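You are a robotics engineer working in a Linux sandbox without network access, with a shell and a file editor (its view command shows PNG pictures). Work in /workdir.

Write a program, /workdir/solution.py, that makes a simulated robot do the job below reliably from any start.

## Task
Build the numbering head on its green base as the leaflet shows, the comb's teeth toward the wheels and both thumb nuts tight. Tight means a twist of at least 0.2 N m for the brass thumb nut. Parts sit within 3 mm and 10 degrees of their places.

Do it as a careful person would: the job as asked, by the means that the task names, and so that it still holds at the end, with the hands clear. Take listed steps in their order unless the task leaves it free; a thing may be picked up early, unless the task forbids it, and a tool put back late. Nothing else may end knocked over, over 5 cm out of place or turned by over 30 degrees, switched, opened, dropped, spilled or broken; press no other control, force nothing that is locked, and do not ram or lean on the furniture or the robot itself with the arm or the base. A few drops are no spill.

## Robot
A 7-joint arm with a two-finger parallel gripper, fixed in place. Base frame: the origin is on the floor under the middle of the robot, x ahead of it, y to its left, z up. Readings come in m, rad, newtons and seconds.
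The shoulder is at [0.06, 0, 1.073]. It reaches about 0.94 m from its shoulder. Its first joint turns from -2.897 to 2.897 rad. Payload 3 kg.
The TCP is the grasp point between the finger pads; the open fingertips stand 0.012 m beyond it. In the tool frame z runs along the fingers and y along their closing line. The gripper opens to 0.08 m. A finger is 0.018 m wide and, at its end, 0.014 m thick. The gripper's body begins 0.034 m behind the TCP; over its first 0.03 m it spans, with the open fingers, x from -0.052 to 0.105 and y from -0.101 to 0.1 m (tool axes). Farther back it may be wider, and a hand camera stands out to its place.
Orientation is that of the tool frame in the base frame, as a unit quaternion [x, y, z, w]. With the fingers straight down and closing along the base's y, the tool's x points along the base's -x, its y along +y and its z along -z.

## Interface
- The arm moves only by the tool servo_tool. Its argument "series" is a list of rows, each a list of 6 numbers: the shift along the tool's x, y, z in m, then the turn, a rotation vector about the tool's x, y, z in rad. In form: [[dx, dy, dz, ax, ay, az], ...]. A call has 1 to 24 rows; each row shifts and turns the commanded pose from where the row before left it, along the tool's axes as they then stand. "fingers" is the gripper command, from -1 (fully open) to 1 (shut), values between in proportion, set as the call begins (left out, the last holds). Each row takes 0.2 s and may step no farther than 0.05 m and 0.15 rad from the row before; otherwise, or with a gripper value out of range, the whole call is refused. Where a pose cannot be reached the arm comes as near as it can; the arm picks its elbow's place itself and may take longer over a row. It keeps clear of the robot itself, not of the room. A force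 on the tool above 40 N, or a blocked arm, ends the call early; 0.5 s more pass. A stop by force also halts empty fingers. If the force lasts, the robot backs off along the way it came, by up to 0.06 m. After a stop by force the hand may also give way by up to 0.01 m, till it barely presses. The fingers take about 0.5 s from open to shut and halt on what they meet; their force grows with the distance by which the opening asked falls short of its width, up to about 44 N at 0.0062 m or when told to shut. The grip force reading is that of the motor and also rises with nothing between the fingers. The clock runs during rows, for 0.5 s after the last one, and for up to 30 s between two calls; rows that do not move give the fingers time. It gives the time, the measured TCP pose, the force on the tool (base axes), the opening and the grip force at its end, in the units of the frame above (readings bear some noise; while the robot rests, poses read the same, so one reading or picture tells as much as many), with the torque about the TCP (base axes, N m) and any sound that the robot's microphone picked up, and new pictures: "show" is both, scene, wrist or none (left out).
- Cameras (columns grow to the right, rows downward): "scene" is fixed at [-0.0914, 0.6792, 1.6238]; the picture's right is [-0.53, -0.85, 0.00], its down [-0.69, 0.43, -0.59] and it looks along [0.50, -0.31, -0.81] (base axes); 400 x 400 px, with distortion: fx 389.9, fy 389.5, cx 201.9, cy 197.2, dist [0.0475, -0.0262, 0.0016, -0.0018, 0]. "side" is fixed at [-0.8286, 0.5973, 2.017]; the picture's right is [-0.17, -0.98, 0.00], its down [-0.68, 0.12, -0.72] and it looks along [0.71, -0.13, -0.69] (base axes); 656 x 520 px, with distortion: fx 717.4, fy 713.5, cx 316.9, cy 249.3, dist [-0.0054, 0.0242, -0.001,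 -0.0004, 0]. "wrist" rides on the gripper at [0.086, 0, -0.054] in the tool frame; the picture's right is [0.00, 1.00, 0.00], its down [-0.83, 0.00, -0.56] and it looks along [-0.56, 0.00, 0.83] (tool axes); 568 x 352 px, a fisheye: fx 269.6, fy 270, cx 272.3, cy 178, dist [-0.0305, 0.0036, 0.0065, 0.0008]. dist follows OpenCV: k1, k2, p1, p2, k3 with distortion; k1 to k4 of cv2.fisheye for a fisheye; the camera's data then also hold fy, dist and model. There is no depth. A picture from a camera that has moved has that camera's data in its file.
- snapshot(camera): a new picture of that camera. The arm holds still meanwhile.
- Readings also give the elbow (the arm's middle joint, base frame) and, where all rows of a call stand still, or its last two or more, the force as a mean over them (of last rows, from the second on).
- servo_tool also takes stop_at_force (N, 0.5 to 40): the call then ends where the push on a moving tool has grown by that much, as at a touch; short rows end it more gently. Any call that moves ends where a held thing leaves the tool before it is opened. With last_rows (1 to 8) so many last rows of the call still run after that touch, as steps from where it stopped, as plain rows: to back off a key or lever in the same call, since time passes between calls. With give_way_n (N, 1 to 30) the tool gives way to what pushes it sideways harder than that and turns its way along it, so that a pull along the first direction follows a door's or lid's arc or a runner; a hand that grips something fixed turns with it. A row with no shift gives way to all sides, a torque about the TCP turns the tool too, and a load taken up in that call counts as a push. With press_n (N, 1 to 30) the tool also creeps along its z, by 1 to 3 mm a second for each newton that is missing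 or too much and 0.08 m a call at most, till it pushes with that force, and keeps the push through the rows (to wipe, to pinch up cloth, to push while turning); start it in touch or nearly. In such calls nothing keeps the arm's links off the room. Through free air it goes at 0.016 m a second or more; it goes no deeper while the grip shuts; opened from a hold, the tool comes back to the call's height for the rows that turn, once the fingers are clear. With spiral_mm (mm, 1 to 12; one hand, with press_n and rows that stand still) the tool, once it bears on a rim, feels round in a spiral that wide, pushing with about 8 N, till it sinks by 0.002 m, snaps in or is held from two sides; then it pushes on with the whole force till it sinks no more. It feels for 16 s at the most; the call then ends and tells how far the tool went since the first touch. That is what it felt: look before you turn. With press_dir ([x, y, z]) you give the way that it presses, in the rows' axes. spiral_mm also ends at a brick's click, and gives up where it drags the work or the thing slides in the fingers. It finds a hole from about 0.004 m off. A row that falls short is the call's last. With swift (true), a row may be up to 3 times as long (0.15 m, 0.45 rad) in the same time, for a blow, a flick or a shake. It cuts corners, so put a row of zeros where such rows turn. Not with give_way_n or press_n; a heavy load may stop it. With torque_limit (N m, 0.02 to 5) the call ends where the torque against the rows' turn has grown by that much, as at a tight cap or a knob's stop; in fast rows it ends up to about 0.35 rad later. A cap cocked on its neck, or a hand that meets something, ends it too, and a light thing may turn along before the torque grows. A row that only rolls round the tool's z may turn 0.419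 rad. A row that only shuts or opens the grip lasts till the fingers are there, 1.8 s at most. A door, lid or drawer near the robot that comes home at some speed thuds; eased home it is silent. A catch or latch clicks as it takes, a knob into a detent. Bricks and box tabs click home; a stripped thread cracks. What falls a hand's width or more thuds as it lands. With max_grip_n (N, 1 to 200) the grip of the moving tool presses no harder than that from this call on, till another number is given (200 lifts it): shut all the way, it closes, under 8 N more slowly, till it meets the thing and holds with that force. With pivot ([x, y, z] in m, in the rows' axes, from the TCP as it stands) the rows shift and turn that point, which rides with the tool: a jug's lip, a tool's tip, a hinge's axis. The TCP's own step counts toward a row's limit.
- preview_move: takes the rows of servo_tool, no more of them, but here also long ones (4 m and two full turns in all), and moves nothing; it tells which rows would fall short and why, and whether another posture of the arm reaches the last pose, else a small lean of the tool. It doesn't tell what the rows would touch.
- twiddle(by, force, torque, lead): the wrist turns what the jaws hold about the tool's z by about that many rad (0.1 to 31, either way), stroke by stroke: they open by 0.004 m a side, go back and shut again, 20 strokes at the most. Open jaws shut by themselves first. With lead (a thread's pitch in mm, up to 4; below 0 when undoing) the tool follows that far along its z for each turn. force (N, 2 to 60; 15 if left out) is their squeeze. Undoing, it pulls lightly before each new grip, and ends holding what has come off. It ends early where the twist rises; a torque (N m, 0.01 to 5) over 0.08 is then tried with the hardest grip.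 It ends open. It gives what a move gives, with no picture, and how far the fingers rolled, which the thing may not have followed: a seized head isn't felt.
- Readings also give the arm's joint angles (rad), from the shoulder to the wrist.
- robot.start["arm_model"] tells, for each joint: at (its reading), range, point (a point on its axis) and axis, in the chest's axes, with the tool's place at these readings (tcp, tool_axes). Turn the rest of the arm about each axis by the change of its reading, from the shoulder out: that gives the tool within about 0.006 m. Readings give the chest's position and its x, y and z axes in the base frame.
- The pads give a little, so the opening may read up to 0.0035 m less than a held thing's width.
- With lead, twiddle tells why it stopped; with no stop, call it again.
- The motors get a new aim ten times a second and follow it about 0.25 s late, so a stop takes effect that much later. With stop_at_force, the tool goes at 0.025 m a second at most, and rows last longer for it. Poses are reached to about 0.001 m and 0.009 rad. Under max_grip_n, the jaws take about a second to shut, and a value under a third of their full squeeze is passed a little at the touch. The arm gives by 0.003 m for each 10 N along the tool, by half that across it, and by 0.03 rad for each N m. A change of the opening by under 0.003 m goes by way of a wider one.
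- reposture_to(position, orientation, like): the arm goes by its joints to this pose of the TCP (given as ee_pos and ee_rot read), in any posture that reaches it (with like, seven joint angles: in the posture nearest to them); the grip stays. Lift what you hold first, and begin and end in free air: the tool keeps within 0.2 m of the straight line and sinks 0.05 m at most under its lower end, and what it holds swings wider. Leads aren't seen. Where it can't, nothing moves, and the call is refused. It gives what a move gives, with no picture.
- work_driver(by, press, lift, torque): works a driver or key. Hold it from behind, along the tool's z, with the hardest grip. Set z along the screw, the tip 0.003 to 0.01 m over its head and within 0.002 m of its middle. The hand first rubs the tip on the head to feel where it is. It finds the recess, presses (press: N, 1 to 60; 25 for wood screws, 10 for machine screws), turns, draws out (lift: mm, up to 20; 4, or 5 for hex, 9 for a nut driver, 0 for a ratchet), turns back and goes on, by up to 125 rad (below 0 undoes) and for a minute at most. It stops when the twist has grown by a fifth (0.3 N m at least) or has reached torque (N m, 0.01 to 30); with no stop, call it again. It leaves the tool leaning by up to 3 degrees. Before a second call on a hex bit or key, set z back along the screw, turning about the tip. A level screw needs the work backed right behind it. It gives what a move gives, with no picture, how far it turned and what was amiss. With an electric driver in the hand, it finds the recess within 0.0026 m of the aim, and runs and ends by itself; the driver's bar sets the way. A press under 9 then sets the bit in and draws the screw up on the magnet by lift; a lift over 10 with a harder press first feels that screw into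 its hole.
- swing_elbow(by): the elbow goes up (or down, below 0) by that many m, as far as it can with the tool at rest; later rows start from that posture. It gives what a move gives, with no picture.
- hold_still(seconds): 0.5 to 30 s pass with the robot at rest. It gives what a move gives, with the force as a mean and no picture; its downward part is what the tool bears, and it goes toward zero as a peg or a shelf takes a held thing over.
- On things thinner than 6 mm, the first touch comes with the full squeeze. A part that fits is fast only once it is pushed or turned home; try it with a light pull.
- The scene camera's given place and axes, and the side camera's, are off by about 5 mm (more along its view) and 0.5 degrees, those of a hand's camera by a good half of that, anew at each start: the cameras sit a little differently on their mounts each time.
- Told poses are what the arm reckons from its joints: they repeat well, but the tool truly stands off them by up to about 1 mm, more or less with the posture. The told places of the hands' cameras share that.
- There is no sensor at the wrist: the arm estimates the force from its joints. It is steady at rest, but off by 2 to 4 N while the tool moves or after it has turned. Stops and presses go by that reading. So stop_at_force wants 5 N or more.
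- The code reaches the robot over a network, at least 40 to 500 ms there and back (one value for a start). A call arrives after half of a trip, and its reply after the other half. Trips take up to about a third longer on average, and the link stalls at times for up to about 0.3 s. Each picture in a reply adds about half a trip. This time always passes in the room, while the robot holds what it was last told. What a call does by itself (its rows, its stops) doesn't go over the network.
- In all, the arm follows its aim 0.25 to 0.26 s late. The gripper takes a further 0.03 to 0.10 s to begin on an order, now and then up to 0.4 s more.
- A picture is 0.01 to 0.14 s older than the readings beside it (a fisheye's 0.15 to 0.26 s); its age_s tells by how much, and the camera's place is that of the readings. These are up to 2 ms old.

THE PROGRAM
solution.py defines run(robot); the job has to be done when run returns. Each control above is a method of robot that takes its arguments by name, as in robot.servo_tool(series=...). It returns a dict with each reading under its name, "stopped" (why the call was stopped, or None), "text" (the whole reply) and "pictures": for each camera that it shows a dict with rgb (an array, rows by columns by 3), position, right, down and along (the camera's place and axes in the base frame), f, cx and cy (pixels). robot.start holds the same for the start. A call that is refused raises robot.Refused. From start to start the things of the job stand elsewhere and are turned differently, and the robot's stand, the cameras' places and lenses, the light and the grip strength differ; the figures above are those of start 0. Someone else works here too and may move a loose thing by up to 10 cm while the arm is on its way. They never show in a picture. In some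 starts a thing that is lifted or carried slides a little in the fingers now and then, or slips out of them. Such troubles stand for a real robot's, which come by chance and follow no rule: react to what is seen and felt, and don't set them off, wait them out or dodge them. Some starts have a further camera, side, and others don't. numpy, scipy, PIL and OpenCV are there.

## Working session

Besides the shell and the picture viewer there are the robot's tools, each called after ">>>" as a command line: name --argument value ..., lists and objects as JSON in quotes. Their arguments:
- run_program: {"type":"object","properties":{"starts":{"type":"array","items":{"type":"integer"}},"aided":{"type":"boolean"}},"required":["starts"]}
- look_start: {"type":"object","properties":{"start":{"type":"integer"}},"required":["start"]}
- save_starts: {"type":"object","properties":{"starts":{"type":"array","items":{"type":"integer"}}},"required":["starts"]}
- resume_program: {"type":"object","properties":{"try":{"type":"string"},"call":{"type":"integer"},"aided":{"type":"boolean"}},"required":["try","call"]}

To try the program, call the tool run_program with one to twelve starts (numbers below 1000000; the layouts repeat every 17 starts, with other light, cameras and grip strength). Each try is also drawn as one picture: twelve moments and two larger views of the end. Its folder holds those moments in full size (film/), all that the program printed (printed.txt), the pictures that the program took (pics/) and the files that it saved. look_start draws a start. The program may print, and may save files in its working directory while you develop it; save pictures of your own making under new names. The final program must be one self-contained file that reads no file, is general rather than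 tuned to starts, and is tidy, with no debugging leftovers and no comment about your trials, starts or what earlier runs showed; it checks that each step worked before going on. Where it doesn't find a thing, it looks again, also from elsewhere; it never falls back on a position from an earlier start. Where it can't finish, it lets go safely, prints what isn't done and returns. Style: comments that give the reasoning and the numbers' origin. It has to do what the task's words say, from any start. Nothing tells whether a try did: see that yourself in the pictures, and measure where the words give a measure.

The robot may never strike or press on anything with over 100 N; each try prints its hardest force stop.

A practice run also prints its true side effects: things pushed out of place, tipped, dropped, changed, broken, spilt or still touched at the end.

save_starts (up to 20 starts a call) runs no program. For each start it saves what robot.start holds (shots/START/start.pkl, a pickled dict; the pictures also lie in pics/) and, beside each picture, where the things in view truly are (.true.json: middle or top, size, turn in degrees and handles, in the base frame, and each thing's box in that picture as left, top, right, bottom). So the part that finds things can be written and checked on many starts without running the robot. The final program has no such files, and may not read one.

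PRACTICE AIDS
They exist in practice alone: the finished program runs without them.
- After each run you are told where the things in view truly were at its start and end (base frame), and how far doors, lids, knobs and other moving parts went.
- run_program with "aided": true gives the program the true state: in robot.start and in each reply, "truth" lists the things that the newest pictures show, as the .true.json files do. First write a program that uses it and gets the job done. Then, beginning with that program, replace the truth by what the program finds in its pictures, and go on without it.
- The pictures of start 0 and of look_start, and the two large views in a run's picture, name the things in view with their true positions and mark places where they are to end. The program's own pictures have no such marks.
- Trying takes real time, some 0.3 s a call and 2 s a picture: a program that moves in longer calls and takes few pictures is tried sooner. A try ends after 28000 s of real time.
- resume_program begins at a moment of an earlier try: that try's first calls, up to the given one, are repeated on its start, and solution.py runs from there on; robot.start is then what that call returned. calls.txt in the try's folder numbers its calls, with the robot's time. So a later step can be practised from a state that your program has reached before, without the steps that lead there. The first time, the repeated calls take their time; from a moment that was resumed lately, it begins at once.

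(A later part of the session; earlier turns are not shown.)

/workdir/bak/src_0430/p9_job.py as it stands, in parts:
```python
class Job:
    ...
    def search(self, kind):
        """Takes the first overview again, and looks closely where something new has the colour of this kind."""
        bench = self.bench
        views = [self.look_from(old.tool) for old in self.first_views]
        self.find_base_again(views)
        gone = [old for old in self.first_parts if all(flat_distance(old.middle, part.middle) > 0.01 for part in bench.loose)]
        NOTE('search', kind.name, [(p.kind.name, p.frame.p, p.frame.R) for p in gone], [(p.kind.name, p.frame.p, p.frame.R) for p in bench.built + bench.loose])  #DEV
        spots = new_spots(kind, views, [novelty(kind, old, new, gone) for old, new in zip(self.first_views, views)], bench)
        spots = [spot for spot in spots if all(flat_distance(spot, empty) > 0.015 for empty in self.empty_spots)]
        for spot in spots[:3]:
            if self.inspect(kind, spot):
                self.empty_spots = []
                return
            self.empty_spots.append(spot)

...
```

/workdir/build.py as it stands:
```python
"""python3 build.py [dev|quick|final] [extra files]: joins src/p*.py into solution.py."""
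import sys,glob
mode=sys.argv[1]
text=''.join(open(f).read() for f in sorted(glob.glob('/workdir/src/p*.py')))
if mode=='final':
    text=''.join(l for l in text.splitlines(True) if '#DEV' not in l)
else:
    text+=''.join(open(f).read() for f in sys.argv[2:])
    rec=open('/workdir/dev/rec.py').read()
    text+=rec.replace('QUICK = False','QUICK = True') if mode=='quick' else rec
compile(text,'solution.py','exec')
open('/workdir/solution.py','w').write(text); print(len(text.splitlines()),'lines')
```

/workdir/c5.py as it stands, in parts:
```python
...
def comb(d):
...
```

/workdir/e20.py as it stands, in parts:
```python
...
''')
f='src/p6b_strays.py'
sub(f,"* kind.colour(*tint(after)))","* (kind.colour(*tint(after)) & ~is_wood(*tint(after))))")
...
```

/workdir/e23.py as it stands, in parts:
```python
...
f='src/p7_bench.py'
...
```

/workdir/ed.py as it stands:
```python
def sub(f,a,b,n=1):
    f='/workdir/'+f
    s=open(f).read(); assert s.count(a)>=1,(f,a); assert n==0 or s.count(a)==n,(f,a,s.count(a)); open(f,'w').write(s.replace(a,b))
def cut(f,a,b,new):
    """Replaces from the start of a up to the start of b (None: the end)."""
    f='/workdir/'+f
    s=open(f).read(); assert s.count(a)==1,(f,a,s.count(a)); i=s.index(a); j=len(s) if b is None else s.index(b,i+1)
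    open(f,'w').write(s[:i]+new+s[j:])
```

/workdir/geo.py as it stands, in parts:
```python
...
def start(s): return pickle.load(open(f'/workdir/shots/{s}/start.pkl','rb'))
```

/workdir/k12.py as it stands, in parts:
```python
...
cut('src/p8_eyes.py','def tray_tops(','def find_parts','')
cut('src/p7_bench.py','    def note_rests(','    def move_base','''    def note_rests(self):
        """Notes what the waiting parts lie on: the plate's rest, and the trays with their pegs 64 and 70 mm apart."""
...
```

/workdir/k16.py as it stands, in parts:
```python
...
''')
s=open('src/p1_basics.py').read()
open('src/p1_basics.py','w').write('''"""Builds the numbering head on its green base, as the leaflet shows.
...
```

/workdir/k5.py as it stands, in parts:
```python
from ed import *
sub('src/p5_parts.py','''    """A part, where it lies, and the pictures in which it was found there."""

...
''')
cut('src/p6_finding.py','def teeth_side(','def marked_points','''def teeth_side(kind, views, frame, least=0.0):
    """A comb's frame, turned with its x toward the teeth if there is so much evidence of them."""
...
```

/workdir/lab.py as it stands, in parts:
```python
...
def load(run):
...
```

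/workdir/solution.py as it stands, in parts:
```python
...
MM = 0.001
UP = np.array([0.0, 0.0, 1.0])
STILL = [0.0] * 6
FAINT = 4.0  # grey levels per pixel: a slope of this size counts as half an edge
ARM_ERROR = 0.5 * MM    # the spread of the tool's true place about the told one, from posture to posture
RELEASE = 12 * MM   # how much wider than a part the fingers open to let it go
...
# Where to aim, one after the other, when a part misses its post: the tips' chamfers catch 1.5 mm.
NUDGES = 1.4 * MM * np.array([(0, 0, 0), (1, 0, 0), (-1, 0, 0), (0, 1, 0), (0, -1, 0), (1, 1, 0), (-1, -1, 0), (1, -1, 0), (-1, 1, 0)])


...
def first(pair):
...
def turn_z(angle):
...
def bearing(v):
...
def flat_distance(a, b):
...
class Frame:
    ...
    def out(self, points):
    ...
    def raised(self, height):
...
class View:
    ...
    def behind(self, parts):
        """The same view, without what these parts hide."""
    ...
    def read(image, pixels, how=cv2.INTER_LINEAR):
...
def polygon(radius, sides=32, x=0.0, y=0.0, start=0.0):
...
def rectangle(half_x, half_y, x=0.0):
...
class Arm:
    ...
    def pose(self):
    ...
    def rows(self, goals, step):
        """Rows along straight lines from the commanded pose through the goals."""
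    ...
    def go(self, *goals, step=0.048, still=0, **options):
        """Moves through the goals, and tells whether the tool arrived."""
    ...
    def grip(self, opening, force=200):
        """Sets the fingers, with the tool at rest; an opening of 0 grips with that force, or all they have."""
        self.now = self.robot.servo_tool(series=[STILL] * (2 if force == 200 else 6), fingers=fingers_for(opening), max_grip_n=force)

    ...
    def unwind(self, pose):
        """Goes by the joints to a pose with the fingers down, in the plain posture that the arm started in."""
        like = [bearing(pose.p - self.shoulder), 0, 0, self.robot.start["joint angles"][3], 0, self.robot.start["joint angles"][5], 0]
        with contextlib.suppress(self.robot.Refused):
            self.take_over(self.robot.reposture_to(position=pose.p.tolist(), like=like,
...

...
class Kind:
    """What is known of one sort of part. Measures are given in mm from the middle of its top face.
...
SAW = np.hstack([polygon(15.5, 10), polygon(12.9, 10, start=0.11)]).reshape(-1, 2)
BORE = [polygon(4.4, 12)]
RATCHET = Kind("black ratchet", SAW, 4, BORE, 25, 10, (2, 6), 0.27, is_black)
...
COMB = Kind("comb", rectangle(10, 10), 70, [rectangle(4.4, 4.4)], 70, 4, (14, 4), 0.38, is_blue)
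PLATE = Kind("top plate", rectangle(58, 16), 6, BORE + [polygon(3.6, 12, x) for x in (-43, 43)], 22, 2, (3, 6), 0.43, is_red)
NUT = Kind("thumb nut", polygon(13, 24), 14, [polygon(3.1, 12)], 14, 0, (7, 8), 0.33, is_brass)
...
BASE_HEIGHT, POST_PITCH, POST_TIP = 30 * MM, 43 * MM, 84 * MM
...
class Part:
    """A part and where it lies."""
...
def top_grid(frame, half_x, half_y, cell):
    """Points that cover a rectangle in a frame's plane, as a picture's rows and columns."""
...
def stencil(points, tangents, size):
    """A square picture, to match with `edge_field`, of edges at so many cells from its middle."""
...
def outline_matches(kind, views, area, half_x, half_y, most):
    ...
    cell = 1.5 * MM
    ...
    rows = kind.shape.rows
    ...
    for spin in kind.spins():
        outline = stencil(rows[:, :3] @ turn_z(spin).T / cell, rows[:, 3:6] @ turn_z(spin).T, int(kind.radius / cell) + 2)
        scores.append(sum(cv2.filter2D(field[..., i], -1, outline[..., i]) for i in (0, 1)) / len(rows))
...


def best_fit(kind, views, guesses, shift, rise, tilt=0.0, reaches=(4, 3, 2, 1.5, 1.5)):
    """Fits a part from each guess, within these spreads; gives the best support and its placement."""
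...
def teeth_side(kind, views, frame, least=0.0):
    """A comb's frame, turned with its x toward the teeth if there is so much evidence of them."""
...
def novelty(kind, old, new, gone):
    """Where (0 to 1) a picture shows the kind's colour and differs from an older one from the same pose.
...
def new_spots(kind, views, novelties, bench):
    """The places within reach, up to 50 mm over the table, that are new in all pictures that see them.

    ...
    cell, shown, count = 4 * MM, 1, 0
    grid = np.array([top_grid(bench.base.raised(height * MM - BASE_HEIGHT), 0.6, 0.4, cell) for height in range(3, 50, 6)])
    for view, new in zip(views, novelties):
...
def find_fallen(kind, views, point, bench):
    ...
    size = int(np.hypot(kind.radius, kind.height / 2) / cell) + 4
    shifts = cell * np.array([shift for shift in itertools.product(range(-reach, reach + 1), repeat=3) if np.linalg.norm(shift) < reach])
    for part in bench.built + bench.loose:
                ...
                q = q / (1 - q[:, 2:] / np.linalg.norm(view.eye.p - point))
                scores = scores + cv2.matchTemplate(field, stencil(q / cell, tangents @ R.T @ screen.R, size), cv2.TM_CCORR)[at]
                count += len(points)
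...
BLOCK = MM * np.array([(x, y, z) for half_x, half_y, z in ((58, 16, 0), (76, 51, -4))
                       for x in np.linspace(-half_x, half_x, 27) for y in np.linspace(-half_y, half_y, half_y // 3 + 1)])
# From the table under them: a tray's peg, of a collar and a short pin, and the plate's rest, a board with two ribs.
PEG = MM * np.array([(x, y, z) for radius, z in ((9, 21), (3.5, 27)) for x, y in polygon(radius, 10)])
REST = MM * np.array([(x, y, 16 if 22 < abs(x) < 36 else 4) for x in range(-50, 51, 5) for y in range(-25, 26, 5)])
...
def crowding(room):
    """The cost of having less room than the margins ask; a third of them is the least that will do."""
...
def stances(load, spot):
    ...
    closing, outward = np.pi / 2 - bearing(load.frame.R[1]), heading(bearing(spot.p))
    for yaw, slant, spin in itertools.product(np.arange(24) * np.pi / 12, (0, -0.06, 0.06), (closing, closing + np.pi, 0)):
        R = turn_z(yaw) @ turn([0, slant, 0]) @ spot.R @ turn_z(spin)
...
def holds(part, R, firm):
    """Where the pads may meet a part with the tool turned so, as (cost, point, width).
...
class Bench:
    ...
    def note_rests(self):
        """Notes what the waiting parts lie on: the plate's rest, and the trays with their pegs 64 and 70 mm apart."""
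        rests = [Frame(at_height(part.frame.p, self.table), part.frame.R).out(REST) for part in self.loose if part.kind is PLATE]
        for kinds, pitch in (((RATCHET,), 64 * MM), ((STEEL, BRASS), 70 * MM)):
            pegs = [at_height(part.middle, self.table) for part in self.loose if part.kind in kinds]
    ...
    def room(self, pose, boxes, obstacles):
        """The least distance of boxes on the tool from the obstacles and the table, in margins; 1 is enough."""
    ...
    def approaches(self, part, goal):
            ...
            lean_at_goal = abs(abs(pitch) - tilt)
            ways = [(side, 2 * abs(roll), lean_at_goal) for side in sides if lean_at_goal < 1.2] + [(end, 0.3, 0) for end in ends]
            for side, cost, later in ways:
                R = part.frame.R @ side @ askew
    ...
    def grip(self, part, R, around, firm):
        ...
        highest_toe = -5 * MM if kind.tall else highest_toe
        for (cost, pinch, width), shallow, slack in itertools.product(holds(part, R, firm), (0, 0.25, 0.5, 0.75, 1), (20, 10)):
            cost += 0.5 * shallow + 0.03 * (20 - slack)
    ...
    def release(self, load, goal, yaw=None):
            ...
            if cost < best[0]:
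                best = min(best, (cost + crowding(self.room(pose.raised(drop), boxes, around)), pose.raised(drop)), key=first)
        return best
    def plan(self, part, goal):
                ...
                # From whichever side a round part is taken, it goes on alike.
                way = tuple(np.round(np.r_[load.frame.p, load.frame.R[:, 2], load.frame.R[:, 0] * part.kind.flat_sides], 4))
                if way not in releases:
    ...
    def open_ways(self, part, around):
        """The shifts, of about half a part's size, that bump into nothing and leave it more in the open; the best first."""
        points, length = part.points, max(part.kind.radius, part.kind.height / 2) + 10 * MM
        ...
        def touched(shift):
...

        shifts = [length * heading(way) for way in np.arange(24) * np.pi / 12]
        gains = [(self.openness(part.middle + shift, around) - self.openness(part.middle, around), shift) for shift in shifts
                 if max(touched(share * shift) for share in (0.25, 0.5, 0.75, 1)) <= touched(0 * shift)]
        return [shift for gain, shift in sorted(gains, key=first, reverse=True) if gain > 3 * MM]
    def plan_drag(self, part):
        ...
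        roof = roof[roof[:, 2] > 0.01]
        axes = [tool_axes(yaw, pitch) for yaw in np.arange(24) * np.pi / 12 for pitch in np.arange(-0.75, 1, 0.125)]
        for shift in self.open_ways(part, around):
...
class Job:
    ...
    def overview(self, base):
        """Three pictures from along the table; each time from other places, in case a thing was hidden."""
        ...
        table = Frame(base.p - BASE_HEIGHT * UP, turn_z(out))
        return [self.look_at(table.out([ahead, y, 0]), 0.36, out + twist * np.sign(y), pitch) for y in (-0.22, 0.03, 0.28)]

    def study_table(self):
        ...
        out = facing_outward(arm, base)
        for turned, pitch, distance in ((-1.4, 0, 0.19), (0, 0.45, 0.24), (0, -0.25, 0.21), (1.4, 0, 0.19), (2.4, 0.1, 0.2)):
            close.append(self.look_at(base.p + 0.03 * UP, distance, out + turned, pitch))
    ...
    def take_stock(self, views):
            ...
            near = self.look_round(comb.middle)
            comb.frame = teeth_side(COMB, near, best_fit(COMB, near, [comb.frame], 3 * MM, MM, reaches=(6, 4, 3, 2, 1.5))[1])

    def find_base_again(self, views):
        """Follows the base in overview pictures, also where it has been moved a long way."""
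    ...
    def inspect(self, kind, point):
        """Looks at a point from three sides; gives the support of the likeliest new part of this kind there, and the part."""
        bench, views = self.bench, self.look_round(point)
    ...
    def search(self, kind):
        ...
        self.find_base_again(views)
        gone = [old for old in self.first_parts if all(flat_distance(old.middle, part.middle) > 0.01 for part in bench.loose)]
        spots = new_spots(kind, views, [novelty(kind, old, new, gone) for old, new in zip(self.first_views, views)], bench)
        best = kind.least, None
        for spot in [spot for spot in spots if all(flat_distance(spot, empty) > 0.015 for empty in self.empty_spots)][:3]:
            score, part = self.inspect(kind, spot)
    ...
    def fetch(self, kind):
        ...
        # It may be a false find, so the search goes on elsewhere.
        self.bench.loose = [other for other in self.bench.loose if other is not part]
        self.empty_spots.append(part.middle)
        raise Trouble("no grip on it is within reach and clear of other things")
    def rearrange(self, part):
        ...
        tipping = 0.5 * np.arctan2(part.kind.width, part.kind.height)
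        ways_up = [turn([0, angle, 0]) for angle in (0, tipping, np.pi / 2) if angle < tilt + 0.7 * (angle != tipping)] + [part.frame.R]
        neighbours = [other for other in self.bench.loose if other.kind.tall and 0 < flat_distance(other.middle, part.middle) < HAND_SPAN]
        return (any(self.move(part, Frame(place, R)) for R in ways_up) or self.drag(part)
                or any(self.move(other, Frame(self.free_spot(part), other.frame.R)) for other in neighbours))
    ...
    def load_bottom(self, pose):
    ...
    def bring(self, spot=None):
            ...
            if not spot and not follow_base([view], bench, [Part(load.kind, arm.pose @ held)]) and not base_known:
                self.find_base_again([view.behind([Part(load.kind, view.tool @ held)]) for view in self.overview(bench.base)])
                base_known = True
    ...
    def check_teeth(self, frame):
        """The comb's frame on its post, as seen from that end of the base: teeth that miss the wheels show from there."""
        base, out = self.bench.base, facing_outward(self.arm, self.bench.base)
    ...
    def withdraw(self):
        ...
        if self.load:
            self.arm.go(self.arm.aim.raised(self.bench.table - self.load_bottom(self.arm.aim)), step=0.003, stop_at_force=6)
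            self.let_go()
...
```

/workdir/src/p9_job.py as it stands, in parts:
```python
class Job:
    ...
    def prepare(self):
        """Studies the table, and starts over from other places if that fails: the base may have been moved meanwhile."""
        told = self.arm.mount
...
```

```bash
cd /workdir; cat > k18.py <<'E'
from ed import *
def S(f,a,b): sub('src/'+f+'.py',a,b)
S('p1_basics',"(0, -1, 0), (1, 1, 0), (-1, -1, 0)","(0, -1, 0),\n                              (1, 1, 0), (-1, -1, 0)")
S('p4_arm',"        self.now = self.robot.servo_tool(series=[STILL] * (2 if force == 200 else 6), fingers","        rows = [STILL] * (2 if force == 200 else 6)\n        self.now = self.robot.servo_tool(series=rows, fingers")
S('p4_arm','''        like = [bearing(pose.p - self.shoulder), 0, 0, self.robot.start["joint angles"][3], 0, self.robot.start["joint angles"][5], 0]''','''        plain = self.robot.start["joint angles"]
        like = [bearing(pose.p - self.shoulder), 0, 0, plain[3], 0, plain[5], 0]''')
S('p5_parts','''PLATE = Kind("top plate", rectangle(58, 16), 6, BORE + [polygon(3.6, 12, x) for x in (-43, 43)], 22''','''PLATE = Kind("top plate", rectangle(58, 16), 6, BORE + STUD_HOLES, 22''')
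S('p5_parts','''BORE = [polygon(4.4, 12)]''','''BORE, STUD_HOLES = [polygon(4.4, 12)], [polygon(3.6, 12, x) for x in (-43, 43)]''')
S('p6_finding','''        outline = stencil(rows[:, :3] @ turn_z(spin).T / cell, rows[:, 3:6] @ turn_z(spin).T, int''','''        R = turn_z(spin)
        outline = stencil(rows[:, :3] @ R.T / cell, rows[:, 3:6] @ R.T, int''')
S('p6b_strays','''    grid = np.array([top_grid(bench.base.raised(height * MM - BASE_HEIGHT), 0.6, 0.4, cell) for height in range(3, 50, 6)])''','''    levels = np.arange(3, 50, 6) * MM - BASE_HEIGHT
    grid = np.array([top_grid(bench.base.raised(level), 0.6, 0.4, cell) for level in levels])''')
S('p6b_strays','''    shifts = cell * np.array([shift for shift in itertools.product(range(-reach, reach + 1), repeat=3) if np.linalg.norm(shift) < reach])''','''    cube = np.array(list(itertools.product(range(-reach, reach + 1), repeat=3)))
    shifts = cell * cube[np.linalg.norm(cube, axis=1) < reach]''')
S('p6b_strays','''                scores = scores + cv2.matchTemplate(field, stencil(q / cell, tangents @ R.T @ screen.R, size), cv2.TM_CCORR)[at]''','''                outline = stencil(q / cell, tangents @ R.T @ screen.R, size)
                scores = scores + cv2.matchTemplate(field, outline, cv2.TM_CCORR)[at]''')
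S('p7_bench',"for x in np.linspace(-half_x, half_x, 27) for y","for x in np.linspace(-half_x, half_x, 27)\n                       for y")
S('p7_bench','''    for yaw, slant, spin in itertools.product(np.arange(24) * np.pi / 12, (0, -0.06, 0.06), (closing, closing + np.pi, 0)):''','''    for yaw, slant, spin in itertools.product(ALL_ROUND, (0, -0.06, 0.06), (closing, closing + np.pi, 0)):''')
S('p7_bench',"for way in np.arange(24) * np.pi / 12]","for way in ALL_ROUND]")
S('p7_bench',"for yaw in np.arange(24) * np.pi / 12 for","for yaw in ALL_ROUND for")
S('p1_basics',"STILL = [0.0] * 6\n","STILL = [0.0] * 6\nALL_ROUND = np.arange(24) * np.pi / 12\n")
S('p7_bench',".out(REST) for part in self.loose",".out(REST)\n                 for part in self.loose")
S('p7_bench','''if lean_at_goal < 1.2] + [(end, 0.3, 0) for end in ends]
            for side, cost, later in ways:''','''if lean_at_goal < 1.2]
            for side, cost, later in ways + [(end, 0.3, 0) for end in ends]:''')
S('p7_bench','''        for (cost, pinch, width), shallow, slack in itertools.product(holds(part, R, firm), (0, 0.25, 0.5, 0.75, 1), (20, 10)):''','''        grips = itertools.product(holds(part, R, firm), (0, 0.25, 0.5, 0.75, 1), (20, 10))
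        for (cost, pinch, width), shallow, slack in grips:''')
S('p7_bench','''                best = min(best, (cost + crowding(self.room(pose.raised(drop), boxes, around)), pose.raised(drop)), key=first)''','''                higher = pose.raised(drop)
                best = min(best, (cost + crowding(self.room(higher, boxes, around)), higher), key=first)''')
S('p7_bench','''                way = tuple(np.round(np.r_[load.frame.p, load.frame.R[:, 2], load.frame.R[:, 0] * part.kind.flat_sides], 4))''','''                x, _, z = load.frame.R.T
                way = tuple(np.round(np.r_[load.frame.p, z, x * part.kind.flat_sides], 4))''')
S('p7_bench',"The shifts, of about half a part's size, that bump into nothing and leave it more in the open; the best first.","Shifts by about half a part's size that bump into nothing and leave it more in the open, best first.")
S('p7_bench',"shift) for shift in shifts\n                 if max(touched(share * shift) for share in (0.25, 0.5, 0.75, 1)) <= touched(0 * shift)]","shift)\n                 for shift in shifts if max(touched(i / 4 * shift) for i in (1, 2, 3, 4)) <= touched(0 * shift)]")
S('p9_job',"np.sign(y), pitch) for y in","np.sign(y), pitch)\n                for y in")
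S('p9_job',"        for turned, pitch, distance in ((-1.4, 0, 0.19), (0, 0.45, 0.24), (0, -0.25, 0.21), (1.4, 0, 0.19), (2.4, 0.1, 0.2)):","        looks = (-1.4, 0, 0.19), (0, 0.45, 0.24), (0, -0.25, 0.21), (1.4, 0, 0.19), (2.4, 0.1, 0.2)\n        for turned, pitch, distance in looks:")
S('p9_job',"Studies the table, and starts over from other places if that fails: the base may have been moved meanwhile.","Studies the table; if that fails, again from other places, as the base may have been moved meanwhile.")
S('p9_job',"            comb.frame = teeth_side(COMB, near, best_fit(COMB, near, [comb.frame], 3 * MM, MM, reaches=(6, 4, 3, 2, 1.5))[1])","            _, frame = best_fit(COMB, near, [comb.frame], 3 * MM, MM, reaches=(6, 4, 3, 2, 1.5))\n            comb.frame = teeth_side(COMB, near, frame)")
S('p9_job',"Looks at a point from three sides; gives the support of the likeliest new part of this kind there, and the part.","Looks round a point; gives the support of the likeliest new part of this kind there, and the part.")
S('p9_job',"for old in self.first_parts if all(","for old in self.first_parts\n                if all(")
S('p9_job',"        spots = new_spots(kind, views, [novelty(kind, old, new, gone) for old, new in zip(self.first_views, views)], bench)","        novelties = [novelty(kind, old, new, gone) for old, new in zip(self.first_views, views)]\n        spots = [spot for spot in new_spots(kind, views, novelties, bench)\n                 if all(flat_distance(spot, empty) > 0.015 for empty in self.empty_spots)]")
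S('p9_job',"for spot in [spot for spot in spots if all(flat_distance(spot, empty) > 0.015 for empty in self.empty_spots)][:3]:","for spot in spots[:3]:")
S('p9_job',"(angle != tipping)] + [part.frame.R]","(angle != tipping)]")
S('p9_job',"for R in ways_up) or","for R in ways_up + [part.frame.R]) or")
S('p9_job',"for other in self.bench.loose if other.kind.tall and","for other in self.bench.loose\n                      if other.kind.tall and")
S('p9_job',"                self.find_base_again([view.behind([Part(load.kind, view.tool @ held)]) for view in self.overview(bench.base)])","                views = self.overview(bench.base)\n                self.find_base_again([view.behind([Part(load.kind, view.tool @ held)]) for view in views])")
S('p9_job',"The comb's frame on its post, as seen from that end of the base: teeth that miss the wheels show from there.","The comb's frame on its post, seen from that end of the base: teeth that miss the wheels show there.")
S('p9_job',"            self.arm.go(self.arm.aim.raised(self.bench.table - self.load_bottom(self.arm.aim)), step","            down = self.arm.aim.raised(self.bench.table - self.load_bottom(self.arm.aim))\n            self.arm.go(down, step")
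E
python3 k18.py; python3 build.py final; awk 'length>120' solution.py | wc -l; grep -n "is_wood\|def is_\|ConvexHull\|copy\.\|contextlib\." solution.py | wc -l
cat > lint.py <<'E'
import ast,builtins,sys,symtable
src=open('solution.py').read(); tree=ast.parse(src)
top=symtable.symtable(src,'s','exec'); G={s.get_name() for s in top.get_symbols() if s.is_assigned() or s.is_imported() or s.is_namespace()}
used=set()
def walk(t):
    for s in t.get_symbols():
        if s.is_referenced() and (s.is_global() or t is top):
            used.add(s.get_name())
            if s.get_name() not in G and not hasattr(builtins,s.get_name()): print('undefined',t.get_name(),s.get_name())
        if t is not top and t.get_type()=='function' and s.is_local() and not s.is_referenced() and s.get_name() not in('_','self','.0') and not any(c.get_name() and s.get_name() in [x.get_name() for x in c.get_symbols()] for c in t.get_children()): print('unused local',t.get_name(),s.get_name())
    for c in t.get_children(): walk(c)
walk(top); print('unused globals',G-used)
attrs={n.attr for n in ast.walk(tree) if isinstance(n,ast.Attribute) and isinstance(n.ctx,ast.Load)}
print('unused methods',[f.name for c in tree.body if isinstance(c,ast.ClassDef) for f in c.body if isinstance(f,ast.FunctionDef) and f.name not in attrs and not f.name.startswith('__')])
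print('unused attrs',{n.attr for n in ast.walk(tree) if isinstance(n,ast.Attribute) and isinstance(n.ctx,ast.Store)}-attrs)
E
python3 lint.py; timeout 550 python3 r12.py 2>&1 | tail -15 | cut -c1-200
```

```text
1822 lines
0
16
unused local distance_to_box origin
unused local distance_to_box rays
unused local solve points
unused local support shape
unused local is_black red
unused local is_black yellow
unused local is_brass bright
unused local is_wood bright
unused local is_blue bright
unused local is_red yellow
unused local is_red bright
unused local base_match score
unused local new_spots spread
unused local find_fallen half
unused local note_rests yaw
unused local obstacles without
unused local approaches lean_at_goal
unused local open_ways length
unused local follow_base others
unused local follow_base hiding
unused local lambda i
unused local look_round out
unused local overview ahead
unused local overview twist
unused local overview pitch
unused local overview table
unused local search gone
unused local rearrange tilt
unused local pick kind
unused local free_spot away_from
unused local start_nut axis
unused local start_nut start
unused local find_on_post rises
unused globals {'run'}
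unused methods []
unused attrs set()
    i,run,name,f=a; kind=KINDS[name]; job,part=setup(run,kind,Frame(*f[:2])); t0=time.process_time()
                                               ~~~~~^^^^^^^^^^^^^^^^^^^^^^^^
  File "<string>", line 6, in setup
TypeError: Bench.note_rests() takes 1 positional argument but 2 were given
"""

The above exception was the direct cause of the following exception:

Traceback (most recent call last):
  File "/workdir/r12.py", line 42, in <module>
    for r in p.imap(one,A):
             ~~~~~~^^^^^^^
TypeError: Bench.note_rests() takes 1 positional argument but 2 were given
```

```bash
cd /workdir; grep -ln "note_rests(" *.py dev/*.py; sed -i 's/note_rests([a-z_.]*views)/note_rests()/' r*.py; head -12 r12.py | cut -c1-200; timeout 560 python3 r12.py 2>&1 | tail -45 | cut -c1-200
```

```text
d7.py
k10.py
k12.py
r6.py
solution.py
"""Offline: the whole chain of rearrangements for each recorded drop, with ideal physics."""
exec(open('/workdir/r6.py').read().split("def verdict")[0])
def chain(job,part):
    b=job.bench; out=[]; kind=part.kind
    def pick(part,goal):
        p=job.plan(part,goal)
        if p:
            job.load=p[1]; job.p=p; b.loose.remove(part)
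            if b.is_on_post(goal): out.append('direct(%.2f)'%np.arcsin(p[0].R[2,0]))
        return bool(p)
    def set_down(spot):
        ld=job.load; pose=b.release(ld,spot)[1]; f=pose@ld.frame; q=Part(ld.kind,f); drop=q.points[:,2].min()-b.table
0 107 sleeve [ 33 -75 -19] tilt 90: drag direct(0.59) 26s
4 111 comb [-32 -76  -5] tilt 66: >90(-0.42,0.00,d0) >0(-0.49,1.08,d-0) direct(-0.00) 5s
8 111 ratchet [-221  139  -16] tilt 180: >180(0.00,0.00,d2) >93(0.88,-0.63,d6) direct(0.69) 4s
12 115 comb [115 -88 -19] tilt 90: >90(0.00,0.00,d2) >3(-0.49,1.02,d2) direct(-0.00) 3s
13 115 p plate [-53 -38  -1] tilt 0: >3(-0.49,-0.43,d0) direct(-0.00) 6s
14 115 umb nut [-60  25   4] tilt 7: >3(-0.69,-0.53,d0) direct(-0.00) 3s
18 115 l wheel [22 25  6] tilt 25: sleeve>0(0.00,0.00,d0) direct(-0.68) 24s
19 115 umb nut [-376   85  -23] tilt 180: >93(-0.59,0.92,d6) >3(-0.59,0.92,d10) direct(-0.00) 6s
21 116 sleeve [103 -93 -19] tilt 90: >90(-0.00,0.00,d0) direct(0.49) 9s
22 116 comb [ 69 -70  -5] tilt 68: drag >11(-0.09,0.88,d4) direct(-0.00) 7s
23 116 p plate [-94 -32 -27] tilt 0: >0(-0.00,-0.00,d2) direct(-0.00) 6s
24 116 ratchet [-58 104 -28] tilt 180: >93(-0.49,1.02,d12) direct(0.69) 3s
28 116 umb nut [ 22 -52   2] tilt 160: >160(-0.45,-0.45,d0) >93(0.88,-0.63,d8) >31(0.49,-0.54,d-0) direct(0.00) 11s
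29 118 sleeve [ 249 -110  -19] tilt 90: >90(-0.20,-0.20,d0) direct(0.49) 14s
32 118 ratchet [-158   25  -28] tilt 180: >180(0.00,0.00,d2) >93(-0.49,1.02,d20) direct(0.59) 4s
34 119 comb [ 298 -150  -19] tilt 90: >90(0.00,-0.00,d2) >11(0.69,-0.68,d0) direct(0.00) 3s
35 119 p plate [ -1 -46  -1] tilt 0: >3(0.98,0.92,d8) direct(0.00) 8s
37 123 comb [  56 -124  -19] tilt 90: >11(-0.29,1.08,d0) direct(-0.00) 2s
38 123 p plate [-134 -104  -23] tilt 14: >3(0.00,-0.06,d4) direct(-0.00) 5s
42 123 ratchet [-123   56  -28] tilt 180: >180(0.00,0.00,d2) >93(-0.49,1.02,d12) direct(-0.59) 3s
44 129 sleeve [ 152 -127  -19] tilt 90: >11(-0.30,1.08,d0) direct(0.00) 5s
45 129 comb [107 -54 -19] tilt 90: >90(0.00,0.00,d2) >90(0.00,-0.00,d2) >0(-0.49,1.08,d-0) direct(0.00) 4s
c45 136 ratchet [-35  22   1] tilt 19: sleeve>0(0.00,0.00,d0) drag direct(-0.51) 20s
c85 136 l wheel [19 23  4] tilt 19: sleeve>0(0.00,0.00,d0) drag direct(-0.52) 32s
c181 136 sleeve [-77 125 -19] tilt 90: >11(-0.29,1.08,d0) direct(0.00) 11s
c220 136 comb [ 144 -163  -15] tilt 90: drag >90(-0.33,-0.15,d0) >90(0.00,0.00,d2) >11(0.69,-0.68,d-0) direct(-0.00) 9s
c329 142 umb nut [-207 -132  -16] tilt 104: >90(-0.14,-0.39,d0) >3(-0.59,0.92,d10) direct(-0.00) 5s
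c385 142 umb nut [-46  35   3] tilt 0: >3(-0.69,-0.63,d8) direct(0.00) 5s
c160 146 sleeve [  -4 -111  -19] tilt 90: >90(0.29,0.42,d4) direct(0.49) 18s
c45 151 ratchet [-152    3  -28] tilt 180: >180(0.00,0.00,d2) >93(0.88,-0.63,d6) direct(0.59) 4s
c187 151 sleeve [213 109 -19] tilt 90: drag >90(-0.29,0.26,d6) direct(0.49) 39s
```

```bash
cd /workdir; rm -rf bak/src_0830; cp -r src bak/src_0830; python3 build.py final; cp solution.py bak/solution_final_a.py
```

```text
1822 lines
```

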